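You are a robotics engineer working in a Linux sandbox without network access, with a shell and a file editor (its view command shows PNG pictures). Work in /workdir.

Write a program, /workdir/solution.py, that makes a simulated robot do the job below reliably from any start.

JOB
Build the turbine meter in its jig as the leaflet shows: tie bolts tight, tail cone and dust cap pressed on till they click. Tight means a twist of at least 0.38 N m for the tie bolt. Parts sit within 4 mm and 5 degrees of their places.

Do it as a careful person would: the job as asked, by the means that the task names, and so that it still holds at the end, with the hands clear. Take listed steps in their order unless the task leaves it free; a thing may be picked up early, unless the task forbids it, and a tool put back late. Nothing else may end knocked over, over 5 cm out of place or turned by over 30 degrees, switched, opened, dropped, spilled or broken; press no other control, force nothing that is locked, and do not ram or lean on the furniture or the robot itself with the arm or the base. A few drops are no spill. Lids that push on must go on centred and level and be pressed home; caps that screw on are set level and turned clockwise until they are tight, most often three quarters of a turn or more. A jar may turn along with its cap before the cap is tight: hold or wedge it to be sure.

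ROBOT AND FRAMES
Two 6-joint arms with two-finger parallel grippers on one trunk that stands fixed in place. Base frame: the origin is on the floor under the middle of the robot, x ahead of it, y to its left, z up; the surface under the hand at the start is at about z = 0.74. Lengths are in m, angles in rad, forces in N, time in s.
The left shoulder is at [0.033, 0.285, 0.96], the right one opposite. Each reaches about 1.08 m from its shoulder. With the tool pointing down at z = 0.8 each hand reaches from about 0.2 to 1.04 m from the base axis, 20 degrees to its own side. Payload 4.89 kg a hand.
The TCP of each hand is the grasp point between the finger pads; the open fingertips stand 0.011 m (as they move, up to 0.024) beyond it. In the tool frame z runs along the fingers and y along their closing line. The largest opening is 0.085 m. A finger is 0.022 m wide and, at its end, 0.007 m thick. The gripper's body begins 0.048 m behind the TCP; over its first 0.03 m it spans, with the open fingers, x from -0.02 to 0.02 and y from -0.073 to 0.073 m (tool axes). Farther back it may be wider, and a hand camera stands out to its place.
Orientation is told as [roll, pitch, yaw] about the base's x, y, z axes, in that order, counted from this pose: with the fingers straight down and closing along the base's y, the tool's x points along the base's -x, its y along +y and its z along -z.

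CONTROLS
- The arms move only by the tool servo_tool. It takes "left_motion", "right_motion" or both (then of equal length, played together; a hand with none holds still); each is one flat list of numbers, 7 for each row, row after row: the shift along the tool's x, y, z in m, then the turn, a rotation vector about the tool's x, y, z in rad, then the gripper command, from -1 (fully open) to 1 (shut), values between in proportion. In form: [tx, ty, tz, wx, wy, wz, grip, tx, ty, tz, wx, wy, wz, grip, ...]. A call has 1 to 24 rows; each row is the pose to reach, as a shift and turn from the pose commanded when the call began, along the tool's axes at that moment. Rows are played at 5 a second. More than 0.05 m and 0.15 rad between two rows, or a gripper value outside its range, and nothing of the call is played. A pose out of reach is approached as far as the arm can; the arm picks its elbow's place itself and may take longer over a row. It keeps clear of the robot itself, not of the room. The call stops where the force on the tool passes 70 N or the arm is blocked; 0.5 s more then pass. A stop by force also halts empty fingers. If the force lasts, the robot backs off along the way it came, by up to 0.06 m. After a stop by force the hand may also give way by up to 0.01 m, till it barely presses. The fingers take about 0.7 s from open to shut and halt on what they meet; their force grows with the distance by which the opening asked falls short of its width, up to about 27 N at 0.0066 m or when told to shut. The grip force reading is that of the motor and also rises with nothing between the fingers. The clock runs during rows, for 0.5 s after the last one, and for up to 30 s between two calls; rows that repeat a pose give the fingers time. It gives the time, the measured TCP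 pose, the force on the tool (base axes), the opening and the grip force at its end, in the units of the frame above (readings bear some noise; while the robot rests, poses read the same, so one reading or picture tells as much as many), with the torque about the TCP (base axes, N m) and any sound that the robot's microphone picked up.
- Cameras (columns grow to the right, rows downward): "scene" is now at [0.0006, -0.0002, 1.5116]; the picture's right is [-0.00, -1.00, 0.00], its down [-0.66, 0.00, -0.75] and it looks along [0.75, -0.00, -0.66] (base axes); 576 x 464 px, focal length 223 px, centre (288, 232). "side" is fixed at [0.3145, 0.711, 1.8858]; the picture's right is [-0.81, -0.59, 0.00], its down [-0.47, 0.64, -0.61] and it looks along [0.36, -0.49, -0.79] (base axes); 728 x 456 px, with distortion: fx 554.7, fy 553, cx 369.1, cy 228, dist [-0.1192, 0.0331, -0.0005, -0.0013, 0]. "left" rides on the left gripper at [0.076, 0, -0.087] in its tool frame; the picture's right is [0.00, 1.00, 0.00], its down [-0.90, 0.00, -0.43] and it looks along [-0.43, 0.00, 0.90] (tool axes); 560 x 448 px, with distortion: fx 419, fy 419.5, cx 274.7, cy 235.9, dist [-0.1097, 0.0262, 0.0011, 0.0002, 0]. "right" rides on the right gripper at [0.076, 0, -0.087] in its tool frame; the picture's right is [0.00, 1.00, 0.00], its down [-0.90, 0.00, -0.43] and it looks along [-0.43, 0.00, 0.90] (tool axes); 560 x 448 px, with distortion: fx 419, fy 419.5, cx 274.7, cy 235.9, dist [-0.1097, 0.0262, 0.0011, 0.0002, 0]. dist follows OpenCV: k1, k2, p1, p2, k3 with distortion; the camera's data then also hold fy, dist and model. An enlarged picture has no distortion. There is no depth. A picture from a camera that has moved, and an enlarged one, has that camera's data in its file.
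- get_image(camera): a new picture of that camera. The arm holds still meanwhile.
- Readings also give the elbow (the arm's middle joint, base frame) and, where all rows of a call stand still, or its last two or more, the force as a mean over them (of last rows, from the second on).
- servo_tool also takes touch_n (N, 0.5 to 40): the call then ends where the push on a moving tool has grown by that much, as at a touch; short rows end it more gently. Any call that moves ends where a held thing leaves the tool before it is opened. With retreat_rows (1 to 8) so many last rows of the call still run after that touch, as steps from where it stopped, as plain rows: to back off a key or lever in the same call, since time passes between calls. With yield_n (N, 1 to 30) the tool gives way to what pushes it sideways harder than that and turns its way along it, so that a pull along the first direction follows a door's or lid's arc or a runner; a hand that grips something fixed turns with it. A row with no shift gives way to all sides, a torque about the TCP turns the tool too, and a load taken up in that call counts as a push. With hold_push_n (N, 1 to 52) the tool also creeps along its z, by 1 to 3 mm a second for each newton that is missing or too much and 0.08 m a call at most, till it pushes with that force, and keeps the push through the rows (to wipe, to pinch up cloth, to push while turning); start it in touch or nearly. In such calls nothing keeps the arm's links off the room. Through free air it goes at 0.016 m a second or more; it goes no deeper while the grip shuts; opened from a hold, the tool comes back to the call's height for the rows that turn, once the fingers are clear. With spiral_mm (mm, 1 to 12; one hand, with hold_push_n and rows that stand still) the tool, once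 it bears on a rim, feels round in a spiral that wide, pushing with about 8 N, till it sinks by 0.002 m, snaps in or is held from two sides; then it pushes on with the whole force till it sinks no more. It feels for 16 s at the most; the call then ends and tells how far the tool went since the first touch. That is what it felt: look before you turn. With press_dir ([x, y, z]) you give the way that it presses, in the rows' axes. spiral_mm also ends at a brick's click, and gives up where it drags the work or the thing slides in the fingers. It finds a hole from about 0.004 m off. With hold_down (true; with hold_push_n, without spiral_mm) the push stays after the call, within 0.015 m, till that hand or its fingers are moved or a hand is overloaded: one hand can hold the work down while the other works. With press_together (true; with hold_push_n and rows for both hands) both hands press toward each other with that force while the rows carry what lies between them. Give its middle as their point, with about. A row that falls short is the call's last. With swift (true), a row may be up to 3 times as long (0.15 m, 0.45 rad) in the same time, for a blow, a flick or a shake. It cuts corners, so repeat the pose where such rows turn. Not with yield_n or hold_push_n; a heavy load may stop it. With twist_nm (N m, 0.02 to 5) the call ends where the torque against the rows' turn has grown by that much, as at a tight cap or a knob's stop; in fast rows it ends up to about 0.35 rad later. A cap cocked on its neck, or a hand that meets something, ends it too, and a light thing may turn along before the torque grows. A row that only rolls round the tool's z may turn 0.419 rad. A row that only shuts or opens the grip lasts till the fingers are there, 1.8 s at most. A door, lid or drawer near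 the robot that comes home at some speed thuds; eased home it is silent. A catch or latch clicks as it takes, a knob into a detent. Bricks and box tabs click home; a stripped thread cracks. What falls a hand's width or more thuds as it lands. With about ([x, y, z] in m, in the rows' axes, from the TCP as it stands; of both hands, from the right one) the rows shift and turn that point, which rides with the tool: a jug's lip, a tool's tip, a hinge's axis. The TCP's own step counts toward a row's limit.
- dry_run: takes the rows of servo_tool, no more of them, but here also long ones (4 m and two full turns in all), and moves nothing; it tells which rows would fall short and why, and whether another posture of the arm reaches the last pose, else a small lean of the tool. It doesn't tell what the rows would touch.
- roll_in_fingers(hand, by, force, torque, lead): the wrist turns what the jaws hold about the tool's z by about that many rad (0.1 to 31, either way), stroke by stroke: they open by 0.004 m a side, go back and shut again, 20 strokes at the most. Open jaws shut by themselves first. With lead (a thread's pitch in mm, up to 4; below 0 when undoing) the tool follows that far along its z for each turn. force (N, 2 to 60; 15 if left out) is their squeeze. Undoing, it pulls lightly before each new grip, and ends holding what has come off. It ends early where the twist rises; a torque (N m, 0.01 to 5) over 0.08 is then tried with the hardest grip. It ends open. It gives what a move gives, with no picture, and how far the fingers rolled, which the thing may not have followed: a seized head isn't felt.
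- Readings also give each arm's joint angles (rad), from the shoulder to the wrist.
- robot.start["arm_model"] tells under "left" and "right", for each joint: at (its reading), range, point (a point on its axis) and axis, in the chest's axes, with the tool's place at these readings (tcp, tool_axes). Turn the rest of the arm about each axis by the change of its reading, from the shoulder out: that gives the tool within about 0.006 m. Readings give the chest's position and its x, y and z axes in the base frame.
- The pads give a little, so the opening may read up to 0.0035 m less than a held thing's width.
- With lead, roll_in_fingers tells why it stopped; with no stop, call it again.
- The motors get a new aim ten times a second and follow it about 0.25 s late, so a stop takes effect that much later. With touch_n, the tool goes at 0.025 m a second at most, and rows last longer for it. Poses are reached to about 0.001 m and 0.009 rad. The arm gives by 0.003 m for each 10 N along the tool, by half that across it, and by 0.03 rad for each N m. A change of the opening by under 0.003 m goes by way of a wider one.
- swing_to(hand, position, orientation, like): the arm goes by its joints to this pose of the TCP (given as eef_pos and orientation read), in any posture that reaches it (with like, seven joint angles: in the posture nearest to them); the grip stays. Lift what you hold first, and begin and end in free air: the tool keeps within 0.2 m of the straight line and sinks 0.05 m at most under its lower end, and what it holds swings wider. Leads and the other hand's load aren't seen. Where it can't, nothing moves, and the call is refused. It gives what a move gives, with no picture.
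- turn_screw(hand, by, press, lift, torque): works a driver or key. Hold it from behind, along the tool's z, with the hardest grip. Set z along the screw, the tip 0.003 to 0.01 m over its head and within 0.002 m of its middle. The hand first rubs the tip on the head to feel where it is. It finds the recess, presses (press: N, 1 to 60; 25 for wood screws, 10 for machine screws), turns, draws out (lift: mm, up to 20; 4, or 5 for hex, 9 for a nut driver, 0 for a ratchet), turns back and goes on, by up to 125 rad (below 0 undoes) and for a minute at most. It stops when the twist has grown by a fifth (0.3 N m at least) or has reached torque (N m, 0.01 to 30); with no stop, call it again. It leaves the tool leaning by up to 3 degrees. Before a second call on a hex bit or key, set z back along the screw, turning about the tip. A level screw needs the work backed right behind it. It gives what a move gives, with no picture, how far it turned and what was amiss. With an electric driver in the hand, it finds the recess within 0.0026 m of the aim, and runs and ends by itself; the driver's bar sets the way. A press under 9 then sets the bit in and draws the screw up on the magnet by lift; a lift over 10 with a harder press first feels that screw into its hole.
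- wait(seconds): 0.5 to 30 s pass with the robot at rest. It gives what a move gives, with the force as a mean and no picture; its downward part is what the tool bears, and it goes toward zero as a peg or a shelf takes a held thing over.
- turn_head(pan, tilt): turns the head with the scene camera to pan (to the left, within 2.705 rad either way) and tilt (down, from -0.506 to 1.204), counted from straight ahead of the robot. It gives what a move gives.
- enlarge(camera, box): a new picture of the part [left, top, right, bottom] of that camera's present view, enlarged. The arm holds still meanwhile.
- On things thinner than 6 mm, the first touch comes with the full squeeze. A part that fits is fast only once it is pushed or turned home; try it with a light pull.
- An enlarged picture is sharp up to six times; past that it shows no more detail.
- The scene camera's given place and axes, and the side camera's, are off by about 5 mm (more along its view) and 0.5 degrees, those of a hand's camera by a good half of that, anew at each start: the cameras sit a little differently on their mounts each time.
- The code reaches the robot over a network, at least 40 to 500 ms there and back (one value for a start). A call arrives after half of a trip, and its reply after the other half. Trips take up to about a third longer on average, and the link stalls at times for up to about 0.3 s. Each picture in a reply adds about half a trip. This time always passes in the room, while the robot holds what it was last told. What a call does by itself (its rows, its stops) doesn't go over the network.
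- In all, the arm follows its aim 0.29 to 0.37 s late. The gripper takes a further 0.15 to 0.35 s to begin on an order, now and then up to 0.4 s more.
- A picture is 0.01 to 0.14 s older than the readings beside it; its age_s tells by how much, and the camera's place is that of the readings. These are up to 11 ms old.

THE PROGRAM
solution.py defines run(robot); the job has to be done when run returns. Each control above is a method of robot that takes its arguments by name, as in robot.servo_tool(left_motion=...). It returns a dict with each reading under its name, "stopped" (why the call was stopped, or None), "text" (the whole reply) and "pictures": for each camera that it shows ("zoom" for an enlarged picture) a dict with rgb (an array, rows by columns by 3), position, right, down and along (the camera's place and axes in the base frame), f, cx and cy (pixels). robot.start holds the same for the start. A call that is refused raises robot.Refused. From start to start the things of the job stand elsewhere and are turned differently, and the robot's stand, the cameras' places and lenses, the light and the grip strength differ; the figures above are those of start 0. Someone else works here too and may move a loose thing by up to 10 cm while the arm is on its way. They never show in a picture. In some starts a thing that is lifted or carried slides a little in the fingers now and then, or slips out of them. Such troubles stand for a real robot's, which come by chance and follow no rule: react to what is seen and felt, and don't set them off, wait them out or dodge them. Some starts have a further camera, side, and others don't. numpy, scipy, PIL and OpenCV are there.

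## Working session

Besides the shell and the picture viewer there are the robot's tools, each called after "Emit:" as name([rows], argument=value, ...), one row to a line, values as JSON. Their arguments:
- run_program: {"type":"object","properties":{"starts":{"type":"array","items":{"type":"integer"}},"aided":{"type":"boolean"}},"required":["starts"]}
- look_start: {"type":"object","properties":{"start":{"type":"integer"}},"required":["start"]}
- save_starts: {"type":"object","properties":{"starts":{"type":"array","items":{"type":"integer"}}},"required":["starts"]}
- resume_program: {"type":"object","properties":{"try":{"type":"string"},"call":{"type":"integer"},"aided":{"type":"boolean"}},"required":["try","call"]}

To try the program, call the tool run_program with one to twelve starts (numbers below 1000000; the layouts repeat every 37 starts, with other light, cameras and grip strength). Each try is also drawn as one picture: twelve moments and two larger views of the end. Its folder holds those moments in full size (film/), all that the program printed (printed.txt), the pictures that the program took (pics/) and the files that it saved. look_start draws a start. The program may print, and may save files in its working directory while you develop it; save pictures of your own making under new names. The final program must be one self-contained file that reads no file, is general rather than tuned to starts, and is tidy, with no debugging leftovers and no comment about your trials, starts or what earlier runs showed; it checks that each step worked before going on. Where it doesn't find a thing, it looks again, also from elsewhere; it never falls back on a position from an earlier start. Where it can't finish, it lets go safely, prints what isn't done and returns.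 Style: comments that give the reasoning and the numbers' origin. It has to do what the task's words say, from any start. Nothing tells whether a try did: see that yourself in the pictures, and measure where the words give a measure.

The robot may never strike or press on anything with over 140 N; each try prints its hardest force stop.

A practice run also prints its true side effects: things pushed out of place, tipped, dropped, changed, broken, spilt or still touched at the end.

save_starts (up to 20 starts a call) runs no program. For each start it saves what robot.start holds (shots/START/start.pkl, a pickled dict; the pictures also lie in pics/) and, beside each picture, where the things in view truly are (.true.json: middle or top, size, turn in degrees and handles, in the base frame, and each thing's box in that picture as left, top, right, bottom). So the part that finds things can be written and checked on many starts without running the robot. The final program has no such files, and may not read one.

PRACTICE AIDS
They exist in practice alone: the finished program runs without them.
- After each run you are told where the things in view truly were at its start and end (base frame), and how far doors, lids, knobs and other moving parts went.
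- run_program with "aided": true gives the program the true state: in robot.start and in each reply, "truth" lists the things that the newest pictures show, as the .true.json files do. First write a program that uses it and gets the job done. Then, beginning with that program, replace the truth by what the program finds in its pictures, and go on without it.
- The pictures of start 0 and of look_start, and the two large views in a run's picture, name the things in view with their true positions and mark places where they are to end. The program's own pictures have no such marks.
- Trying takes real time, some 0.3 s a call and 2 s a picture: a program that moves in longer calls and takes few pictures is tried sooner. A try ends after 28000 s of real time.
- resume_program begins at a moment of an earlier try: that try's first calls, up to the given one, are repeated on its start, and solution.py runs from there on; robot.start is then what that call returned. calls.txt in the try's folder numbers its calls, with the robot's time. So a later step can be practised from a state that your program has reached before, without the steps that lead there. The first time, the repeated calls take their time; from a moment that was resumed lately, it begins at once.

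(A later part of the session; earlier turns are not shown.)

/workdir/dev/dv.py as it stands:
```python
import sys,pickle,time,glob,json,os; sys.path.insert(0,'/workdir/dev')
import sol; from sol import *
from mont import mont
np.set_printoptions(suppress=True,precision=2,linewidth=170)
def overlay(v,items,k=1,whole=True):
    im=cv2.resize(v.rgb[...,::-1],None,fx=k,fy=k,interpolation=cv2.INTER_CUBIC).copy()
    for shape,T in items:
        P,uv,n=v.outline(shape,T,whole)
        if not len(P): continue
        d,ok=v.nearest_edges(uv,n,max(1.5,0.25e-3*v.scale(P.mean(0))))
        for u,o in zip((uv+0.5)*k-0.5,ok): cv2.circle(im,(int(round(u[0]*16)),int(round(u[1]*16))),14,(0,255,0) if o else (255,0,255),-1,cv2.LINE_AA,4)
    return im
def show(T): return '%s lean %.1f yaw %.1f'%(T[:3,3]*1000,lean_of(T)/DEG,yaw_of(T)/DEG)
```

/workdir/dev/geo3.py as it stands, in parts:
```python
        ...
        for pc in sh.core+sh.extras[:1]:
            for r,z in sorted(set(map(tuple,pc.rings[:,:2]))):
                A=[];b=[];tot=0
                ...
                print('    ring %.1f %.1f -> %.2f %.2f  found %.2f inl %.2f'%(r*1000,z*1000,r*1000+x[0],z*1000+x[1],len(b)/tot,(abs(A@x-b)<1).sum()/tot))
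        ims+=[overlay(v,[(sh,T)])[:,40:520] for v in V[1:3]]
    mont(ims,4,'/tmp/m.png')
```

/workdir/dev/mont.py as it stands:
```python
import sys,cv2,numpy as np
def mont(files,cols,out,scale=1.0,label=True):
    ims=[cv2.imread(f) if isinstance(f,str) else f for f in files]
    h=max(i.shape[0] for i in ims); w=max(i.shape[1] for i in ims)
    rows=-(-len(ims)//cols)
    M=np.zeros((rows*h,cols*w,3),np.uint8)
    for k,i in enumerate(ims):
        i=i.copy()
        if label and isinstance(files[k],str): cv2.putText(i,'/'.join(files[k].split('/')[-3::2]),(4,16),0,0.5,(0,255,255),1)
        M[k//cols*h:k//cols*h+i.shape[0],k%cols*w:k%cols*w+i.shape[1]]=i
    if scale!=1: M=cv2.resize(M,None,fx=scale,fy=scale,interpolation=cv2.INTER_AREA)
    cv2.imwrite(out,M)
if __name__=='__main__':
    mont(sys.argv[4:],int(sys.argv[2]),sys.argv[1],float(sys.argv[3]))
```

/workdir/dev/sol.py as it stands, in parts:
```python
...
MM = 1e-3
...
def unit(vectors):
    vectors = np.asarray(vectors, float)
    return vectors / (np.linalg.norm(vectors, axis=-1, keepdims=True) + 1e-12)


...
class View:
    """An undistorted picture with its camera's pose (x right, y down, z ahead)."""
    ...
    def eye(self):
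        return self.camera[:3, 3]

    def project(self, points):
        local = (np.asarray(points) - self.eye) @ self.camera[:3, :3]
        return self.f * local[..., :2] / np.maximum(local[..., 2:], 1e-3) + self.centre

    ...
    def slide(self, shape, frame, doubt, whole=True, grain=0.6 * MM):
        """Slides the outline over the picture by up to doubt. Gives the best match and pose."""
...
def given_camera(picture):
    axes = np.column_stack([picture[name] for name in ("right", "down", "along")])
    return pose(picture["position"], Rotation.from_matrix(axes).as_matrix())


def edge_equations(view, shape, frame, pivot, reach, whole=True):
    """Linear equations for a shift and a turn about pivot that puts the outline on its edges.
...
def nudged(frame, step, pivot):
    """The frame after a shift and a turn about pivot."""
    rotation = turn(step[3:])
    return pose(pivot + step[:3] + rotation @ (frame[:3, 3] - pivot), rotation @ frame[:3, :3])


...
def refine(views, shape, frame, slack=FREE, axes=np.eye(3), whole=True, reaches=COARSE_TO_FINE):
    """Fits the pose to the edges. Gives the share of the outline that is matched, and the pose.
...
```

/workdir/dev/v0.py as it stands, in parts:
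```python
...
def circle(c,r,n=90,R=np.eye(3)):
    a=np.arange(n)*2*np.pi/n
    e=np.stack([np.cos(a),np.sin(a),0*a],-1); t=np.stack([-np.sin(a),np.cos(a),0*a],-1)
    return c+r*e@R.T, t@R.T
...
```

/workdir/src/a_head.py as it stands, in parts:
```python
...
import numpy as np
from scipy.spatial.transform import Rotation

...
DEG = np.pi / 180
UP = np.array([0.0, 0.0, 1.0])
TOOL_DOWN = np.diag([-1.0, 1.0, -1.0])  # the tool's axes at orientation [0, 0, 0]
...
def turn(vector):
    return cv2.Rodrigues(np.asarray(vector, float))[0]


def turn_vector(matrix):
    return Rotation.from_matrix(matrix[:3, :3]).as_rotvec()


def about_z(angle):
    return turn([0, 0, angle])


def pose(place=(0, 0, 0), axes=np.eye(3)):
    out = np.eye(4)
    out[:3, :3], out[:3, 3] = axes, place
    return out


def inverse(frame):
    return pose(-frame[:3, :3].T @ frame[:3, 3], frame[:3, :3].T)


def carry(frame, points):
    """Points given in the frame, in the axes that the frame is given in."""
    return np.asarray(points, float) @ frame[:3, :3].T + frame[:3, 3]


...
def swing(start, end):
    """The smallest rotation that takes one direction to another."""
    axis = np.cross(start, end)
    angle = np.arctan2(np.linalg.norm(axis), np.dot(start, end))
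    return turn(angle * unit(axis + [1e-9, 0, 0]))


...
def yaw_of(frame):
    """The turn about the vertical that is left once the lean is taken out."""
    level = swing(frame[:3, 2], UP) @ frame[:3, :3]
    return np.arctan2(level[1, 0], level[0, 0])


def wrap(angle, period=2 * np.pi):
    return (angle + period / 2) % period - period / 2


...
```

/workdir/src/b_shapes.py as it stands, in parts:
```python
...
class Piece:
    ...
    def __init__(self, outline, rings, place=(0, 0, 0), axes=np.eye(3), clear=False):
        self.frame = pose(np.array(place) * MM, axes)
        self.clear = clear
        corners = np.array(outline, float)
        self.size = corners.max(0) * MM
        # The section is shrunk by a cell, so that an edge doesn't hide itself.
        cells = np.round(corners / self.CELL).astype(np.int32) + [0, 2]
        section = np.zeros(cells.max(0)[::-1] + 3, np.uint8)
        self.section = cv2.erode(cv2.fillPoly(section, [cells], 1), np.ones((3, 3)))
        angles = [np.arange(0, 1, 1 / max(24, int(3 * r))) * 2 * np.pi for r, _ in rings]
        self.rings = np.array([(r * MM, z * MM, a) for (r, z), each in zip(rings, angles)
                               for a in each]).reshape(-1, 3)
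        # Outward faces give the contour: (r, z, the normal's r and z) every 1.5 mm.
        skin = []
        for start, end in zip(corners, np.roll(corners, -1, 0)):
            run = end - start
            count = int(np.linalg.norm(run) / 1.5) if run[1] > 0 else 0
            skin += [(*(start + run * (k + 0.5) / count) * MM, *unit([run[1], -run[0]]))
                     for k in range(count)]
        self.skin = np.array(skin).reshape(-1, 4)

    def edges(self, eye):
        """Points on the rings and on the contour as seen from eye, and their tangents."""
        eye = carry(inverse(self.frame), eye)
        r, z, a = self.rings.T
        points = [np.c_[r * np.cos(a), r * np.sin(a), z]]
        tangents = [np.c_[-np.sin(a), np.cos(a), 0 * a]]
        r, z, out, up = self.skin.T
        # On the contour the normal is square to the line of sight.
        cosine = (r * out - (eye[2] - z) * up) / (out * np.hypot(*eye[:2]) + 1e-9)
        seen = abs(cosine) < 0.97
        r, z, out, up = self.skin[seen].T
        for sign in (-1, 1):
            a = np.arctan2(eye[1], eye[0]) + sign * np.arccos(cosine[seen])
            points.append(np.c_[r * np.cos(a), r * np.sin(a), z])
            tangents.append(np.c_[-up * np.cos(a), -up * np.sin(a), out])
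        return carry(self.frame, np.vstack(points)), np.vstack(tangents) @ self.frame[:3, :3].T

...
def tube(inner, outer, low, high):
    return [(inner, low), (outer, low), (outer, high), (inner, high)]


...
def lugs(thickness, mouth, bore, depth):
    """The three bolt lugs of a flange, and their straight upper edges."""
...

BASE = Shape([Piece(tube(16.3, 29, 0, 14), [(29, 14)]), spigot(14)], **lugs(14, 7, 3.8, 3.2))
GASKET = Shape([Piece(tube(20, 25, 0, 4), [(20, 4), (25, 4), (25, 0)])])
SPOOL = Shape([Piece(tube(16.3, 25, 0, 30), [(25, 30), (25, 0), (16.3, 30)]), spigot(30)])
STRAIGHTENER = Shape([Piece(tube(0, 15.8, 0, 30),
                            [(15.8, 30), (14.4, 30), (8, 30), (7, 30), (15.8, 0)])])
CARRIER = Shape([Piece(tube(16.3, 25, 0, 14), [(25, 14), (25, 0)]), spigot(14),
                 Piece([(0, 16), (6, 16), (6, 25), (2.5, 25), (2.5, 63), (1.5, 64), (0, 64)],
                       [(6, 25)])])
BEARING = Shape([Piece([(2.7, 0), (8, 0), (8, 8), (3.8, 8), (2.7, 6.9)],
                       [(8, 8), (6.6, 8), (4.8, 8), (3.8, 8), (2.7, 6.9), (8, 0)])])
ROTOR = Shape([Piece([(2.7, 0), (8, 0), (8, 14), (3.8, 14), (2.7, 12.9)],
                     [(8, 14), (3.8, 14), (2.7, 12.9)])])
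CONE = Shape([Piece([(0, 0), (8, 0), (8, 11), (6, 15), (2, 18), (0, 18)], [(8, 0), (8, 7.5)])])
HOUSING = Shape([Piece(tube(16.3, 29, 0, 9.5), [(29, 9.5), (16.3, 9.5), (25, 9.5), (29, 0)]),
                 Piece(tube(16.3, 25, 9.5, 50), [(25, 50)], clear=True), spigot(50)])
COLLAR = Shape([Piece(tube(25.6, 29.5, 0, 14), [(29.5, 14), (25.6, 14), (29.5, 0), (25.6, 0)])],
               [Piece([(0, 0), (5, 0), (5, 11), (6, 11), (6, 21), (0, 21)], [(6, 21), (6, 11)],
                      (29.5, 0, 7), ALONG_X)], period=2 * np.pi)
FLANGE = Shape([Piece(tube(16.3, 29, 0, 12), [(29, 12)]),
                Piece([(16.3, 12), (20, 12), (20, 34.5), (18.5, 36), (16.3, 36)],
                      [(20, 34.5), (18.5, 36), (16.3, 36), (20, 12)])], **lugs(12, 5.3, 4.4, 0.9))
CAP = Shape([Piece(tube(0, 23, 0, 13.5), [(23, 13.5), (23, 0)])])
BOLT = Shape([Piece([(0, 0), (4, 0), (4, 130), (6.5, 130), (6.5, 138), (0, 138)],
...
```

View /tmp/m.png

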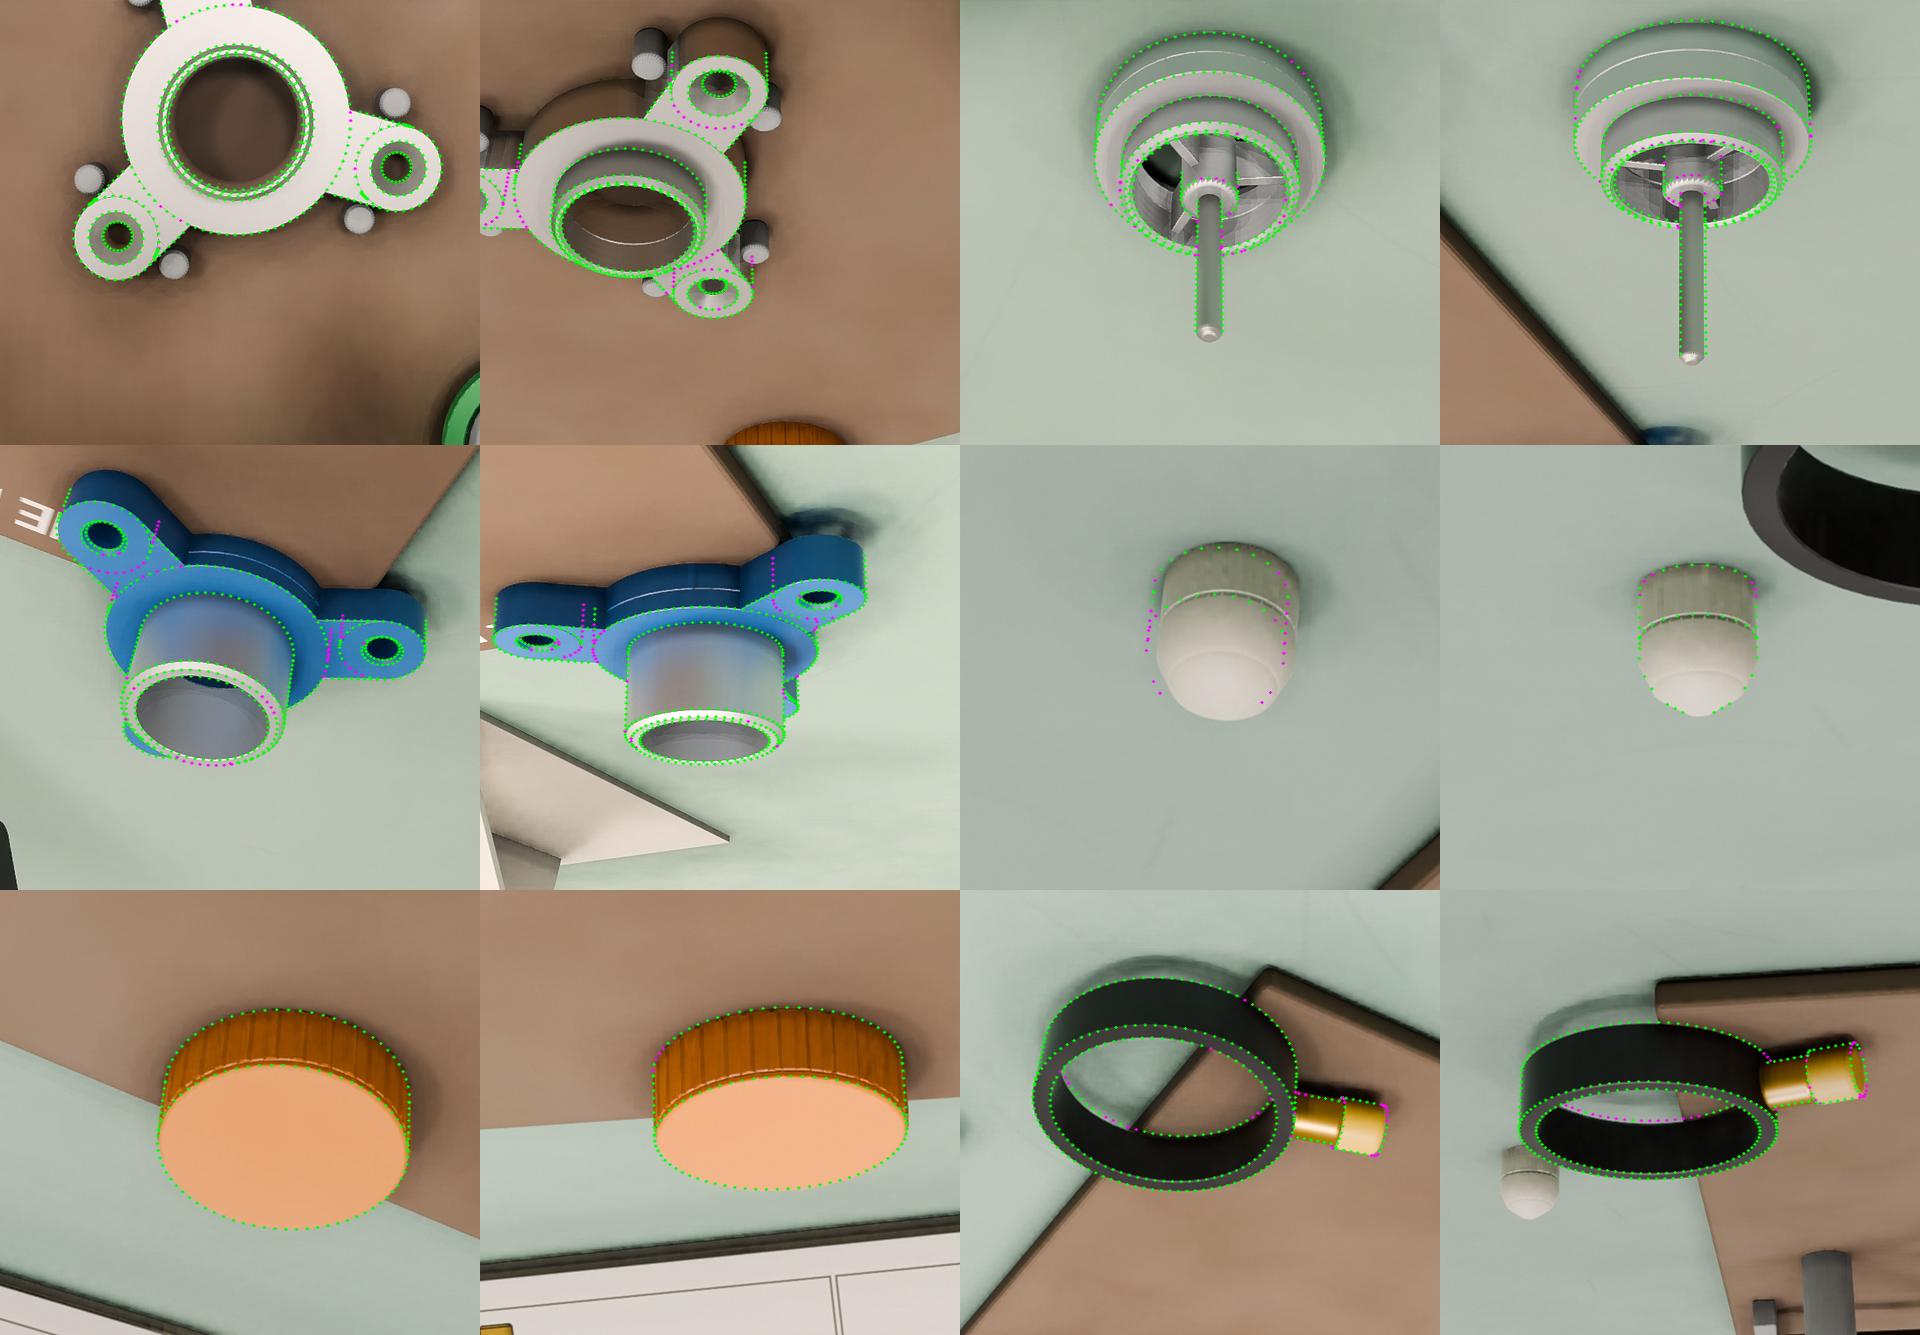

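```bash
cd /workdir && python3 - <<'E'
import re
p='src/b_shapes.py'; s=open(p).read()
old=s[s.index("        angles = [np.arange(0, 1"):s.index("        # Outward faces give")]
new='''        self.rings = self.dotted(rings)
        # Any other corner shows only where one of its two faces is turned away.
        faces = unit((np.roll(corners, -1, 0) - corners)[:, ::-1] * [1, -1])
        self.folds = self.dotted([(*corner, *faces[k - 1], *faces[k])
                                  for k, corner in enumerate(outline)
                                  if corner not in rings and corner[0] > corners[:, 0].min()], 7)
'''
s=s.replace(old,new)
s=s.replace('''    def edges(self, eye):
        """Points on the rings''','''    @staticmethod
    def dotted(circles, columns=3):
        """Rows (angle, r, z, ...) for a point every 2 mm or so round each circle."""
        return np.array([(angle, r * MM, z * MM, *rest) for r, z, *rest in circles
                         for angle in np.linspace(0, 2 * np.pi, max(36, int(3 * r)), False)]
                        ).reshape(-1, columns)

    def edges(self, eye):
        """Points on the rings''')
s=s.replace('''        r, z, a = self.rings.T
''','''        a, r, z, out, up, next_out, next_up = self.folds.T
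        level, rise = eye[0] * np.cos(a) + eye[1] * np.sin(a) - r, eye[2] - z
        folded = (out * level + up * rise) * (next_out * level + next_up * rise) < 0
        a, r, z = np.vstack([self.rings, self.folds[folded, :3]]).T
''')
s=s.replace("[(6, 25)])])","[(6, 25.5)])])").replace("(6, 25), (2.5, 25)","(6, 25.5), (2.5, 25.5)")
s=s.replace("lugs(14, 7, 3.8, 3.2)","lugs(14, 7, 3.9, 3)").replace("lugs(12, 5.3, 4.4, 0.9)","lugs(12, 5.2, 4.2, 1)")
s=s.replace("(20, 34.5), (18.5, 36)","(20, 34.8), (18.8, 36)").replace("tube(0, 23, 0, 13.5), [(23, 13.5), (23, 0)]","tube(0, 22.9, 0, 13.4), [(22.9, 13.4), (22.9, 0)]")
s=s.replace("tube(25.6, 29.5, 0, 14), [(29.5, 14), (25.6, 14), (29.5, 0), (25.6, 0)]","tube(25.6, 29.5, 0, 14), [(29.5, 14), (25.6, 14)]")
s=s.replace("(6, 11), (6, 21), (0, 21)], [(6, 21), (6, 11)]","(5.9, 11), (5.9, 20), (4.9, 21), (0, 21)], [(5.9, 11)]")
open(p,'w').write(s)
E
cat src/*.py > dev/sol.py; cd dev; sed -i 's/set(map(tuple,pc.rings\[:,:2\]))/set(map(tuple,pc.rings[:,1:3]))|set(map(tuple,pc.folds[:,1:3]))/; s/for v in V\[1:3\]/for v in V[1:2]/' geo3.py; python3 geo3.py cone spool straightener gasket housing bearing rotor bolts
```

```text
spool 0.88 0.86 [700.02 296.93 748.16] lean 0.1 yaw -0.0 0.02 0.25
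    ring 16.3 30.0 -> 16.44 29.55  found 0.99 inl 0.82
    ring 25.0 0.0 -> 24.94 0.14  found 1.00 inl 0.96
    ring 25.0 30.0 -> 25.02 29.67  found 1.00 inl 0.86
    ring 16.3 39.3 -> 16.23 39.27  found 1.00 inl 0.94
    ring 17.0 40.0 -> 16.96 40.05  found 0.99 inl 0.82
    ring 17.8 40.0 -> 17.81 39.99  found 0.99 inl 0.87
    ring 19.0 30.0 -> 19.00 30.14  found 1.00 inl 0.91
    ring 19.0 38.8 -> 19.04 38.72  found 1.00 inl 0.94
straightener 0.67 0.64 [908.74 136.85 748.13] lean 0.2 yaw -0.0 0.01 0.14
    ring 7.0 30.0 -> 6.95 30.18  found 0.85 inl 0.58
    ring 8.0 30.0 -> 8.00 30.19  found 0.93 inl 0.65
    ring 14.4 30.0 -> 14.35 30.13  found 0.97 inl 0.70
    ring 15.8 0.0 -> 15.57 -0.15  found 1.00 inl 0.48
    ring 15.8 30.0 -> 15.79 29.57  found 0.94 inl 0.67
gasket 0.90 0.84 [704.9  155.02 757.22] lean 0.2 yaw 0.0 0.01 0.12
    ring 20.0 4.0 -> 20.03 4.05  found 1.00 inl 0.92
    ring 25.0 0.0 -> 25.00 0.32  found 0.99 inl 0.93
    ring 25.0 4.0 -> 25.00 3.82  found 1.00 inl 0.91
housing 0.72 0.71 [ 725.47 -228.91  748.03] lean 0.1 yaw 0.0 0.03 0.33
    ring 16.3 9.5 -> 16.29 9.43  found 0.99 inl 0.90
    ring 25.0 9.5 -> 25.00 9.66  found 0.89 inl 0.76
    ring 29.0 0.0 -> 29.05 -0.24  found 0.94 inl 0.42
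    ring 29.0 9.5 -> 29.17 9.36  found 1.00 inl 0.98
    ring 25.0 9.5 -> 25.00 9.66  found 0.89 inl 0.76
    ring 25.0 50.0 -> 25.14 49.21  found 0.82 inl 0.74
    ring 16.3 59.3 -> 16.33 59.28  found 1.00 inl 0.89
    ring 17.0 60.0 -> 17.07 60.07  found 0.99 inl 0.69
    ring 17.8 60.0 -> 17.92 60.05  found 1.00 inl 0.74
    ring 19.0 50.0 -> 18.96 49.90  found 1.00 inl 0.96
    ring 19.0 58.8 -> 19.09 58.65  found 0.95 inl 0.80
cone 0.66 0.87 [ 752.36 -450.05  740.32] lean 1.7 yaw 0.0 0.01 0.07
    ring 2.0 18.0 -> 2.03 17.98  found 1.00 inl 1.00
    ring 6.0 15.0 -> 6.23 15.04  found 1.00 inl 0.89
    ring 8.0 0.0 -> 8.03 -0.12  found 1.00 inl 0.80
    ring 8.0 7.5 -> 8.01 7.51  found 1.00 inl 0.81
    ring 8.0 11.0 -> 7.98 11.60  found 1.00 inl 0.88
bearing 0.81 0.90 [ 797.99 -135.96  748.14] lean 0.2 yaw -0.0 0.01 0.11
    ring 2.7 6.9 -> 2.73 6.96  found 0.94 inl 0.72
    ring 3.8 8.0 -> 3.78 8.05  found 1.00 inl 0.81
    ring 4.8 8.0 -> 4.83 7.99  found 1.00 inl 0.86
    ring 6.6 8.0 -> 6.61 7.99  found 1.00 inl 0.84
    ring 8.0 0.0 -> 8.00 -0.07  found 0.98 inl 0.75
    ring 8.0 8.0 -> 8.04 7.65  found 1.00 inl 0.57
rotor 0.58 0.62 [ 945.86 -182.06  748.19] lean 0.8 yaw 0.0 0.01 0.09
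    ring 2.7 12.9 -> 2.75 12.93  found 0.96 inl 0.93
    ring 3.8 14.0 -> 3.76 14.04  found 0.97 inl 0.93
    ring 8.0 0.0 -> 7.98 0.14  found 0.36 inl 0.19
    ring 8.0 14.0 -> 8.07 13.74  found 0.94 inl 0.58
bolts 0.50 0.31 [ 835.09 -325.19  747.95] lean 0.0 yaw -0.0 0.10 0.15
    ring 4.0 0.0 -> 3.58 -0.96  found 0.56 inl 0.35
    ring 6.5 130.0 -> 6.18 130.30  found 0.76 inl 0.66
    ring 6.5 138.0 -> 6.39 137.96  found 0.92 inl 0.87
```

View /tmp/m.png

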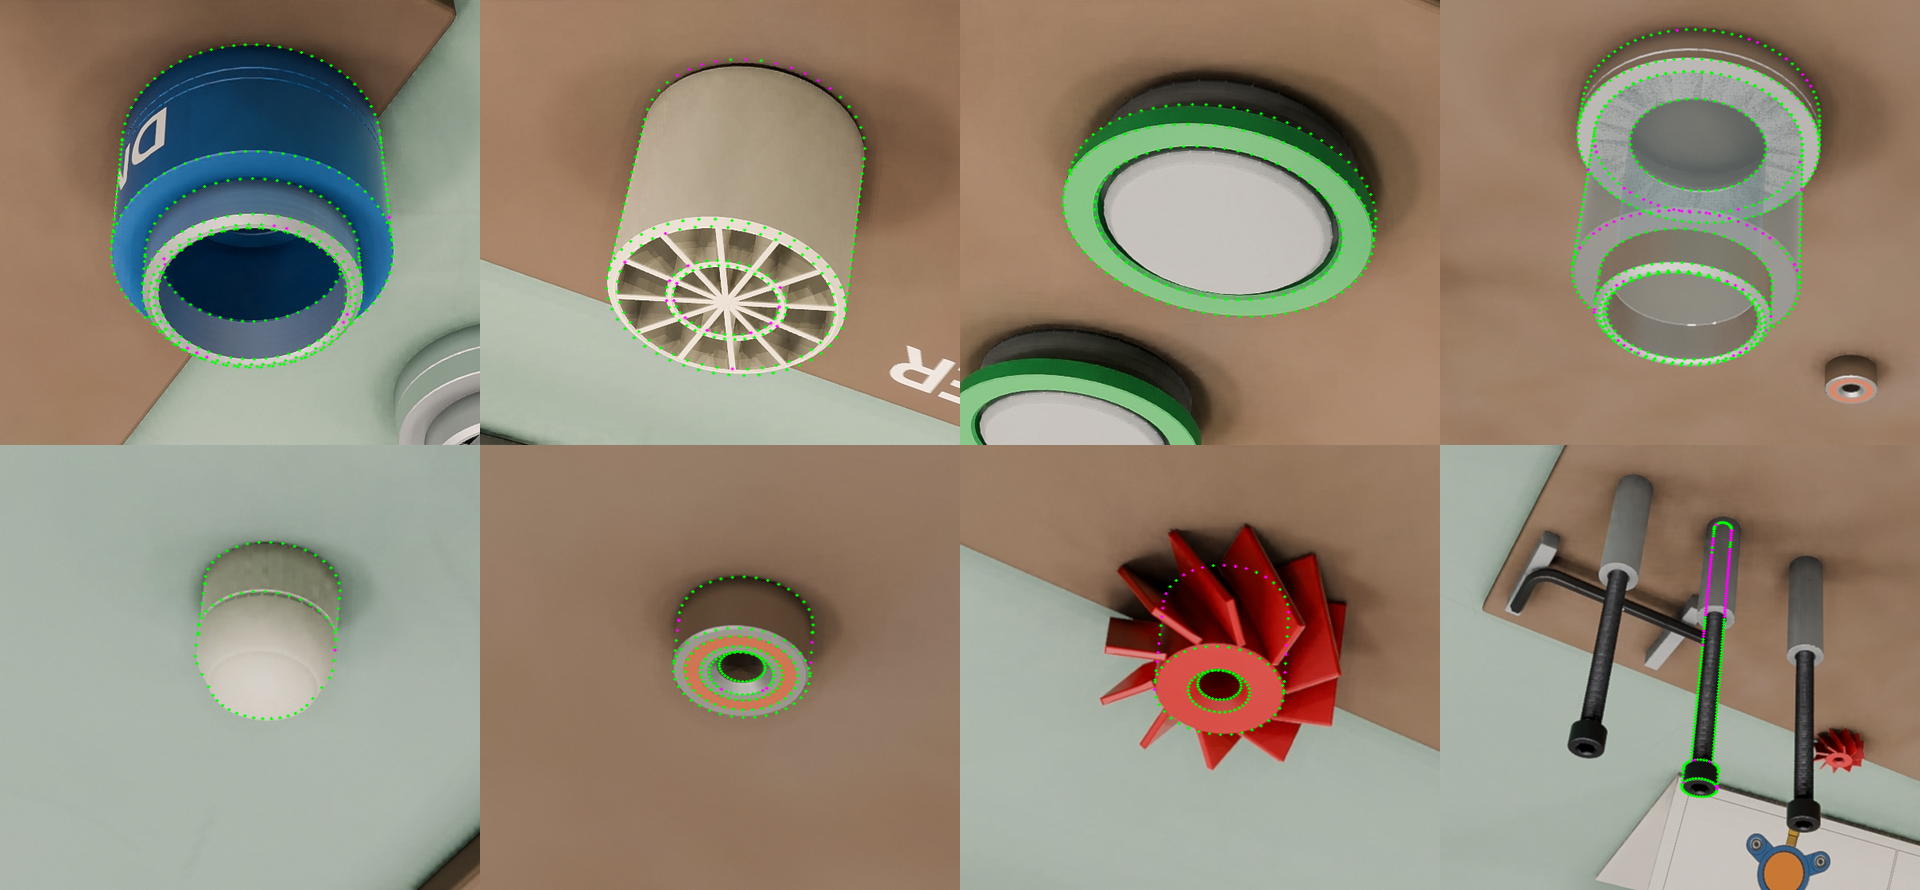

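```bash
cd /workdir && df -h . | tail -1 && python3 - <<'E'
p='src/b_shapes.py'; s=open(p).read()
s=s.replace("[(20, 4), (25, 4), (25, 0)]","[(20, 4), (25, 3.8), (25, 0.3)]").replace("tube(20, 25, 0, 4)","tube(20, 25, 0.3, 3.8)")
s=s.replace("tube(16.3, 25, 0, 30), [(25, 30), (25, 0), (16.3, 30)]","tube(16.3, 25, 0, 29.7), [(25, 29.7), (25, 0)]")
s=s.replace("tube(16.3, 25, 0, 14), [(25, 14), (25, 0)]","tube(16.3, 25, 0, 13.8), [(25, 13.8), (25, 0)]")
s=s.replace('''tube(0, 15.8, 0, 30),
                            [(15.8, 30), (14.4, 30), (8, 30), (7, 30), (15.8, 0)]''','''tube(0, 15.8, 0.6, 29.6),
                            [(15.8, 29.6), (14.4, 30), (8, 30), (7, 30)]''')
s=s.replace('''[(2.7, 0), (8, 0), (8, 8), (3.8, 8), (2.7, 6.9)],
                       [(8, 8), (6.6''','''[(2.7, 0), (8, 0), (8, 7.7), (3.8, 8), (2.7, 6.9)],
                       [(8, 7.7), (6.6''')
s=s.replace("(8, 11), (6, 15), (2, 18)","(8, 11.5), (6.2, 15), (2, 18)")
s=s.replace('''tube(16.3, 29, 0, 9.5), [(29, 9.5), (16.3, 9.5), (25, 9.5), (29, 0)]''','''tube(16.3, 29, 0, 9.5), [(29, 9.5), (16.3, 9.5), (25, 9.5)]''').replace("tube(16.3, 25, 9.5, 50), [(25, 50)]","tube(16.3, 25, 9.5, 49.3), [(25, 49.3)]")
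open(p,'w').write(s)
E
cat > src/d_hand.py <<'E'

# --------------------------------------------------------------------------
# The arms
# --------------------------------------------------------------------------

OPEN = 85 * MM
# The hand camera as drawn: it looks 25.5 degrees inward from beside the fingers.
CAMERA_MOUNT = pose((0.076, 0, -0.087), turn([0, -25.47 * DEG, 0]) @ about_z(np.pi / 2))


def tip_reach(opening):
    """How far the fingertips stand beyond the TCP: they swing on links of 55 mm."""
    return np.sqrt((55 * MM) ** 2 - (opening / 2 - 6.5 * MM) ** 2) - 30.7 * MM


def finger_boxes(opening):
    """Pad, finger and linkage of either side as boxes (low and high corner) in the tool's frame."""
    boxes = []
    for half_width, inner, outer, back, front in ((11, 0, 7, 38, 0), (7.5, 7, 14, 38, 6),
                                                  (18, 0, 33, 100, 38)):
        for side in (-1, 1):
            corners = np.array([(-half_width, inner, -back), (half_width, outer, -front)]) * MM
            corners = (corners + [0, opening / 2, tip_reach(opening)]) * [1, side, 1]
            boxes.append((corners.min(0), corners.max(0)))
    return boxes


# Palm, wrist, camera with its bracket, and the box opposite it, as seen by the other hand.
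BODY_BOXES = np.array([[(-20, -45, -100), (20, 45, -48)], [(-45, -45, -300), (45, 45, -100)],
                       [(38, -16, -126), (100, 16, -81)], [(-56, -19, -121), (-35, 19, -83)]]) * MM


def hand_boxes(opening):
    return np.concatenate([finger_boxes(opening), BODY_BOXES])


def tool_axes(yaw, pitch=0.0):
    """Fingers down, turned by yaw, then tipped by pitch away from the camera's side."""
    return about_z(yaw) @ turn([0, -pitch, 0]) @ TOOL_DOWN


class Arm:
    # From robot.start["arm_model"]: upper arm plus forearm, the wrist's offsets to the side
    # and ahead, and from the wrist to the TCP.
    LENGTH, SIDEWAYS, AHEAD, HAND = 0.817, 0.134, 0.100, 0.242
    SPARE = 6 * MM  # keeps the elbow bent by 0.24 rad
    ROLL = 2.9  # the last joint turns 3.05 rad either way

    def __init__(self, robot, side):
        self.robot, self.side = robot, side
        self.inward = 1 if side == "right" else -1
        self.shoulder = np.array([0.06, -0.42 * self.inward, 0.96])
        self.mount = CAMERA_MOUNT
        self.reply = robot.start
        self.aim = self.tool  # the pose last commanded, which rows are counted from
        self.asked = OPEN
        self.heard = ""

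    def read(self, name):
        return np.array(self.reply[f"{self.side}_{name}"])

    @property
    def tool(self):
        axes = Rotation.from_euler("xyz", self.read("orientation")).as_matrix()
        return pose(self.read("eef_pos"), axes @ TOOL_DOWN)

    @property
    def opening(self):
        return float(self.read("grip_width"))

    # ---- reach

    def heading(self, point):
        return np.arctan2(*(point - self.shoulder)[1::-1])

    def posture(self, tool):
        """The reach that is left at this pose, and the last joint's angle."""
        wrist = tool[:3, 3] - self.HAND * tool[:3, 2] - self.shoulder
        distance = np.hypot(*wrist[:2])
        if distance < 0.27:  # the hand would meet its own shoulder
            return -1.0, 0.0
        heading = np.arctan2(wrist[1], wrist[0]) - self.inward * np.arcsin(self.SIDEWAYS / distance)
        across = np.array([-np.sin(heading), np.cos(heading), 0])
        ahead = unit(np.cross(tool[:3, 2], across))
        joint = wrist - self.AHEAD * ahead - self.inward * self.SIDEWAYS * across
        roll = np.arctan2(-tool[:3, 1] @ ahead, -tool[:3, 0] @ ahead)
        return self.LENGTH - self.SPARE - np.linalg.norm(joint), roll

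    def reaches(self, tool, margin=0.0):
        spare, roll = self.posture(tool)
        return spare >= margin and abs(roll) <= self.ROLL

    def leaned(self, tool, pivot=None, most=50 * DEG):
        """The pose, with the fingers tipped outward about pivot just as far as reach demands."""
        pivot = tool[:3, 3] if pivot is None else pivot
        axis = about_z(self.heading(pivot)) @ [0, -1, 0]
        for angle in np.arange(0, most, 1 * DEG):
            trial = nudged(tool, np.r_[0, 0, 0, angle * axis], pivot)
            if self.posture(trial)[0] >= 0:
                return trial
        return None

    # ---- moving

    def line(self, start, goal, step, angle):
        """Poses from start to goal. The wrist turns the way that its range allows."""
        ends = []
        for tool in (start, goal):
            upright = tool[:3, :3] @ TOOL_DOWN
            yaw, middle = yaw_of(upright), self.heading(tool[:3, 3]) + self.posture(tool)[1]
            ends.append(np.r_[tool[:3, 3], turn_vector(swing(UP, upright[:, 2]))[:2],
                              middle + wrap(yaw - middle)])
        change = ends[1] - ends[0]
        count = 1 + int(max(np.linalg.norm(change[:3]) / step, np.linalg.norm(change[3:]) / angle))
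        return [pose(x[:3], turn([*x[3:5], 0]) @ tool_axes(x[5]))
                for x in np.linspace(*ends, count + 1)[1:]]

    def play(self, poses, opening=None, **options):
        """Runs through the poses. Gives why the robot stopped, or None."""
        self.asked = self.asked if opening is None else float(np.clip(opening, 0, OPEN))
        for first in range(0, len(poses), 24):
            chunk, rows = poses[first:first + 24], []
            for tool in chunk:
                step = inverse(self.aim) @ tool
                rows += [*step[:3, 3], *turn_vector(step), 1 - 2 * self.asked / OPEN]
            self.take(self.robot.servo_tool(**{self.side + "_motion": [float(x) for x in rows]},
                                            **options), chunk[-1])
            if self.reply["stopped"]:
                return self.reply["stopped"]
        return None

    def take(self, reply, goal=None):
        """Notes a reply. The robot resets its commanded pose wherever it falls short."""
        self.reply = reply
        self.heard += " " + str(reply.get("sound", ""))
        miss = np.eye(4) if goal is None else inverse(goal) @ self.tool
        # Play in the joints accounts for up to 3 mm and 0.015 rad.
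        arrived = np.linalg.norm(miss[:3, 3]) < 3.5 * MM and np.linalg.norm(turn_vector(miss)) < 0.02
        self.aim = goal if goal is not None and arrived and not reply["stopped"] else self.tool

    def move(self, goal, opening=None, step=0.03, angle=0.12, **options):
        """Goes straight to goal; the repeated row lets the arm come to rest."""
        return self.play(self.line(self.aim, goal, step, angle) + [goal], opening, **options)

    def rest(self, seconds=0.5):
        self.take(self.robot.wait(seconds=seconds), self.aim)

    # ---- looking

    def viewing(self, point, axes, distance):
        """The pose with these axes from which the camera looks straight at point."""
        return pose(point - axes @ carry(CAMERA_MOUNT, [0, 0, distance]), axes)

    def look(self, point=None, size=None, box=(0, 0, 560, 448)):
        """An enlarged picture: of box, or of a patch of this size around point."""
        if point is not None:
            lens = self.robot.start["pictures"][self.side]
            local = carry(inverse(self.tool @ self.mount), point)
            local[2] = max(local[2], 0.05)
            pixel = cv2.projectPoints(local, np.zeros(3), np.zeros(3), np.eye(3),
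                                      np.array(lens["dist"], float))[0].ravel()
            whole = np.array(lens["rgb"].shape[1::-1])
            # Six times is the most that adds detail.
            half = whole / 2 * np.clip(size * lens["f"] / local[2] / whole[1], 1 / 6, 1)
            middle = np.clip(pixel * lens["f"] + [lens["cx"], lens["cy"]], half, whole - half)
            box = (*(middle - half), *(middle + half))
        picture = self.robot.enlarge(camera=self.side, box=[float(x) for x in box])
        picture = picture["pictures"]["zoom"]
        # The TCP's reading has the truer place. The picture's own axes are a second
        # reading of the orientation, so the two are averaged.
        tool = self.tool
        second = (given_camera(picture) @ inverse(CAMERA_MOUNT))[:3, :3]
        tool = pose(tool[:3, 3], turn(turn_vector(second @ tool[:3, :3].T) / 2) @ tool[:3, :3])
        return View(picture, tool @ self.mount, tool, self.opening)

E
cat > src/e_board.py <<'E'

# --------------------------------------------------------------------------
# The board. Its frame lies on its top face under the jig's axis, with x toward
# the leaflet. Its fittings keep their places on it.
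# --------------------------------------------------------------------------

BOARD_TOP = 0.748  # first guess of the height; the calibration measures it
BOARD_THICKNESS = 8 * MM
BOARD_LOW, BOARD_HIGH = np.array([-0.13, -0.35]), np.array([0.16, 0.35])
PEGS = [(x, y, 9 * MM) for y in (0.118, 0.2) for x in (-0.08, 0.002)]
SLEEVES = [(0.05, y, 0) for y in (-0.235, -0.28, -0.325)]


def find_board(view):
    """Matches the brown board on the green bench. Gives the contrast and the board's frame."""
    cell = 5 * MM
    xs, ys = np.arange(-0.1, 1.5, cell), np.arange(-1.4, 1.4, cell)
    plane = np.stack([*np.meshgrid(xs, ys, indexing="ij"), np.full((len(xs), len(ys)), BOARD_TOP)], -1)
    colours = np.log(view.rgb.astype(np.float32) + 12)
    redness = colours[..., 0] - colours[..., 1]
    redness = np.clip(redness - np.median(redness), -0.12, 0.2)
    plan = cv2.remap(redness, view.project(plane).astype(np.float32), None, cv2.INTER_LINEAR)
    half = 90
    steps = np.arange(-half, half + 1) * cell
    grid = np.stack(np.meshgrid(steps, steps, indexing="ij"), -1)
    plan = np.pad(plan, half)
    best = (0.0, None)
    for yaw in np.arange(-88, 89, 1.5) * DEG:  # the robot stands on the front side
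        local = grid @ about_z(yaw)[:2, :2]
        outside = np.maximum(BOARD_LOW - local, local - BOARD_HIGH).max(-1)
        inner, rim = (outside < 0) & (outside > -0.05), (outside > 0) & (outside < 0.04)
        template = (inner / inner.sum() - rim / rim.sum()).astype(np.float32)
        _, contrast, _, (column, row) = cv2.minMaxLoc(cv2.matchTemplate(plan, template, cv2.TM_CCORR))
        if contrast > best[0]:
            best = contrast, pose((xs[row], ys[column], BOARD_TOP), about_z(yaw))
    return best


def best_yaw(view, shape, frame, span, step=3 * DEG, doubt=1.5 * MM):
    """Turns the shape about its axis, within span, to where its extras match best."""
    trials = [view.slide(shape, frame @ pose(axes=about_z(angle)), doubt)
              for angle in np.arange(-span / 2, span / 2, step)]
    return max(trials, key=lambda trial: trial[0])[1]


def calibrate(sights, jig):
    """Finds the cameras' true mounts and the jig's pose from views of the jig.

    sights: (arm, view) pairs. Turning the hand moves a wrong mount's idea of the jig about,
    so the mounts are right when all views agree. Gives the worst view's match and the jig.
    """
    arms = list(dict.fromkeys(arm for arm, _ in sights))
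    found = [view.camera @ inverse(view.camera) @ refine([view], BASE, view.slide(BASE, jig, 15 * MM)[1])[1]
             for _, view in sights]
    seen = [inverse(view.camera) @ frame for (_, view), frame in zip(sights, found)]
    # How firmly each view holds the jig, softened by the noise of the arm's readings.
    weights = []
    for (_, view), frame in zip(sights, found):
        rows = edge_equations(view, BASE, frame, view.eye, 0.3 * MM)[0]
        spread = np.linalg.inv(rows.T @ rows / 4 + np.eye(6)) + np.diag([(0.12 * MM) ** 2] * 3 + [4e-4 ** 2] * 3)
        weights.append(np.linalg.cholesky(np.linalg.inv(spread)).T)

    def unpack(x):
        mounts = {arm: CAMERA_MOUNT @ pose(x[4 + 6 * k:][:3], turn(x[7 + 6 * k:][:3]))
                  for k, arm in enumerate(arms)}
        return pose(jig[:3, 3] + x[:3], about_z(x[3]) @ jig[:3, :3]), mounts

    def misfit(x):
        frame, mounts = unpack(x)
        parts = [x[4:] / np.tile([4 * MM] * 3 + [0.008] * 3, len(arms))]  # the mounts' tolerance
        for (arm, view), local, weight in zip(sights, seen, weights):
            camera = view.tool @ mounts[arm]
            error = camera @ local @ inverse(frame)
            eye = camera[:3, 3]
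            parts.append(weight @ np.r_[carry(error, eye) - eye, turn_vector(error)])
        return np.concatenate(parts)

    x = least_squares(misfit, np.zeros(4 + 6 * len(arms)), loss="soft_l1", f_scale=2, x_scale=MM).x
    jig, mounts = unpack(x)
    for arm, view in sights:
        arm.mount, view.camera = mounts[arm], view.tool @ mounts[arm]
    return [refine([view], BASE, jig, slack=[0.15 * MM] * 3 + [1e-3] * 3, reaches=[0.3 * MM] * 2)[0]
            for _, view in sights], jig

E
sed -i 's/^from scipy.spatial.transform import Rotation/from scipy.optimize import least_squares\nfrom scipy.spatial.transform import Rotation/' src/a_head.py
sed -i 's/view.camera @ inverse(view.camera) @ refine/refine/' src/e_board.py
cat src/*.py > dev/sol.py; cd dev; python3 - <<'E'
from dv import *
for s in range(12):
    d=pickle.load(open(f'/workdir/shots/{s}/start.pkl','rb')); t=time.time()
    c,T=find_board(View(d['pictures']['scene']))
    th=json.load(open(f'/workdir/shots/{s}/pics/000_scene.true.json'))['things']
    g=np.array([x['centre'] for x in th if x['name']=='green gasket']); yaw=(th[0]['yaw']+90)*DEG
    J=g.mean(0)-about_z(yaw)@np.mean(PEGS,0)
    print(s,'%.2f'%c,show(T),(T[:2,3]-J[:2])*1000,J[:2],'%.1fs'%(time.time()-t))
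    class R: start=d
    for side in('left','right'):
        a=Arm(R,side); q=d[side+'_joint angles']
        if s<2: print('   ',a.posture(a.tool),q[6],0.817-0.006-np.sqrt(0.425**2+0.392**2+2*0.425*0.392*np.cos(q[3])), a.posture(pose(a.tool[:3,3],tool_axes(1.0))), a.heading(a.tool[:3,3]))
print(CAMERA_MOUNT)
E
```

```text
/dev/vda        252G  1.5G   80G   2% /
0 0.21 [790. -45. 748.] lean 0.0 yaw 0.5 [ 5. -0.] [ 0.79 -0.04] 1.9s
    (np.float64(0.29079209785035154), np.float64(0.19873054342348517)) 0.199 0.2907689750694179 (np.float64(0.29079209785035154), np.float64(1.1987305434234852)) -0.4585040624189254
    (np.float64(0.19665661938478896), np.float64(-0.068695504483741)) 0.068 0.19638940803826832 (np.float64(0.19665661938478896), np.float64(0.931304495516259)) 0.28672555388222787
1 0.22 [845. -10. 748.] lean 0.0 yaw 0.5 [ 10. -15.] [0.84 0.  ] 2.1s
    (np.float64(0.29108330304140795), np.float64(0.015722176087193396)) 0.016 0.2913979230750491 (np.float64(0.29108330304140795), np.float64(1.0157221760871933)) -0.26967230088456534
    (np.float64(0.4312533568243145), np.float64(0.8318951193803662)) -0.831 0.4312974806220254 (np.float64(0.4312533568243145), np.float64(1.8318951193803663)) -0.47187787583867136
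2 0.21 [ 820. -105.  748.] lean 0.0 yaw -1.0 [-15. -10.] [ 0.84 -0.1 ] 2.2s
3 0.15 [ 600. -520.  748.] lean 0.0 yaw -46.0 [ 5.85 -3.99] [ 0.59 -0.52] 2.0s
4 0.23 [835.   5. 748.] lean 0.0 yaw -1.0 [ 0. -0.] [0.84 0.  ] 1.8s
5 0.21 [830.  15. 748.] lean 0.0 yaw -1.0 [-5. 10.] [0.84 0.  ] 1.5s
6 0.18 [790. -35. 748.] lean 0.0 yaw 0.5 [ 5. 10.] [ 0.79 -0.04] 1.9s
7 0.20 [790. -40. 748.] lean 0.0 yaw 0.5 [5. 5.] [ 0.79 -0.04] 2.0s
8 0.23 [840.  10. 748.] lean 0.0 yaw -1.0 [5. 5.] [0.84 0.  ] 1.7s
9 0.24 [830.  -0. 748.] lean 0.0 yaw 0.5 [-5. -5.] [0.84 0.  ] 1.9s
10 0.21 [775. -90. 748.] lean 0.0 yaw 0.5 [-10.   5.] [ 0.79 -0.1 ] 2.0s
11 0.20 [ 785. -150.  748.] lean 0.0 yaw 0.5 [ 0. -5.] [ 0.79 -0.14] 1.9s
[[ 0.   -0.9  -0.43  0.08]
 [ 1.    0.    0.    0.  ]
 [ 0.   -0.43  0.9  -0.09]
 [ 0.    0.    0.    1.  ]]
```

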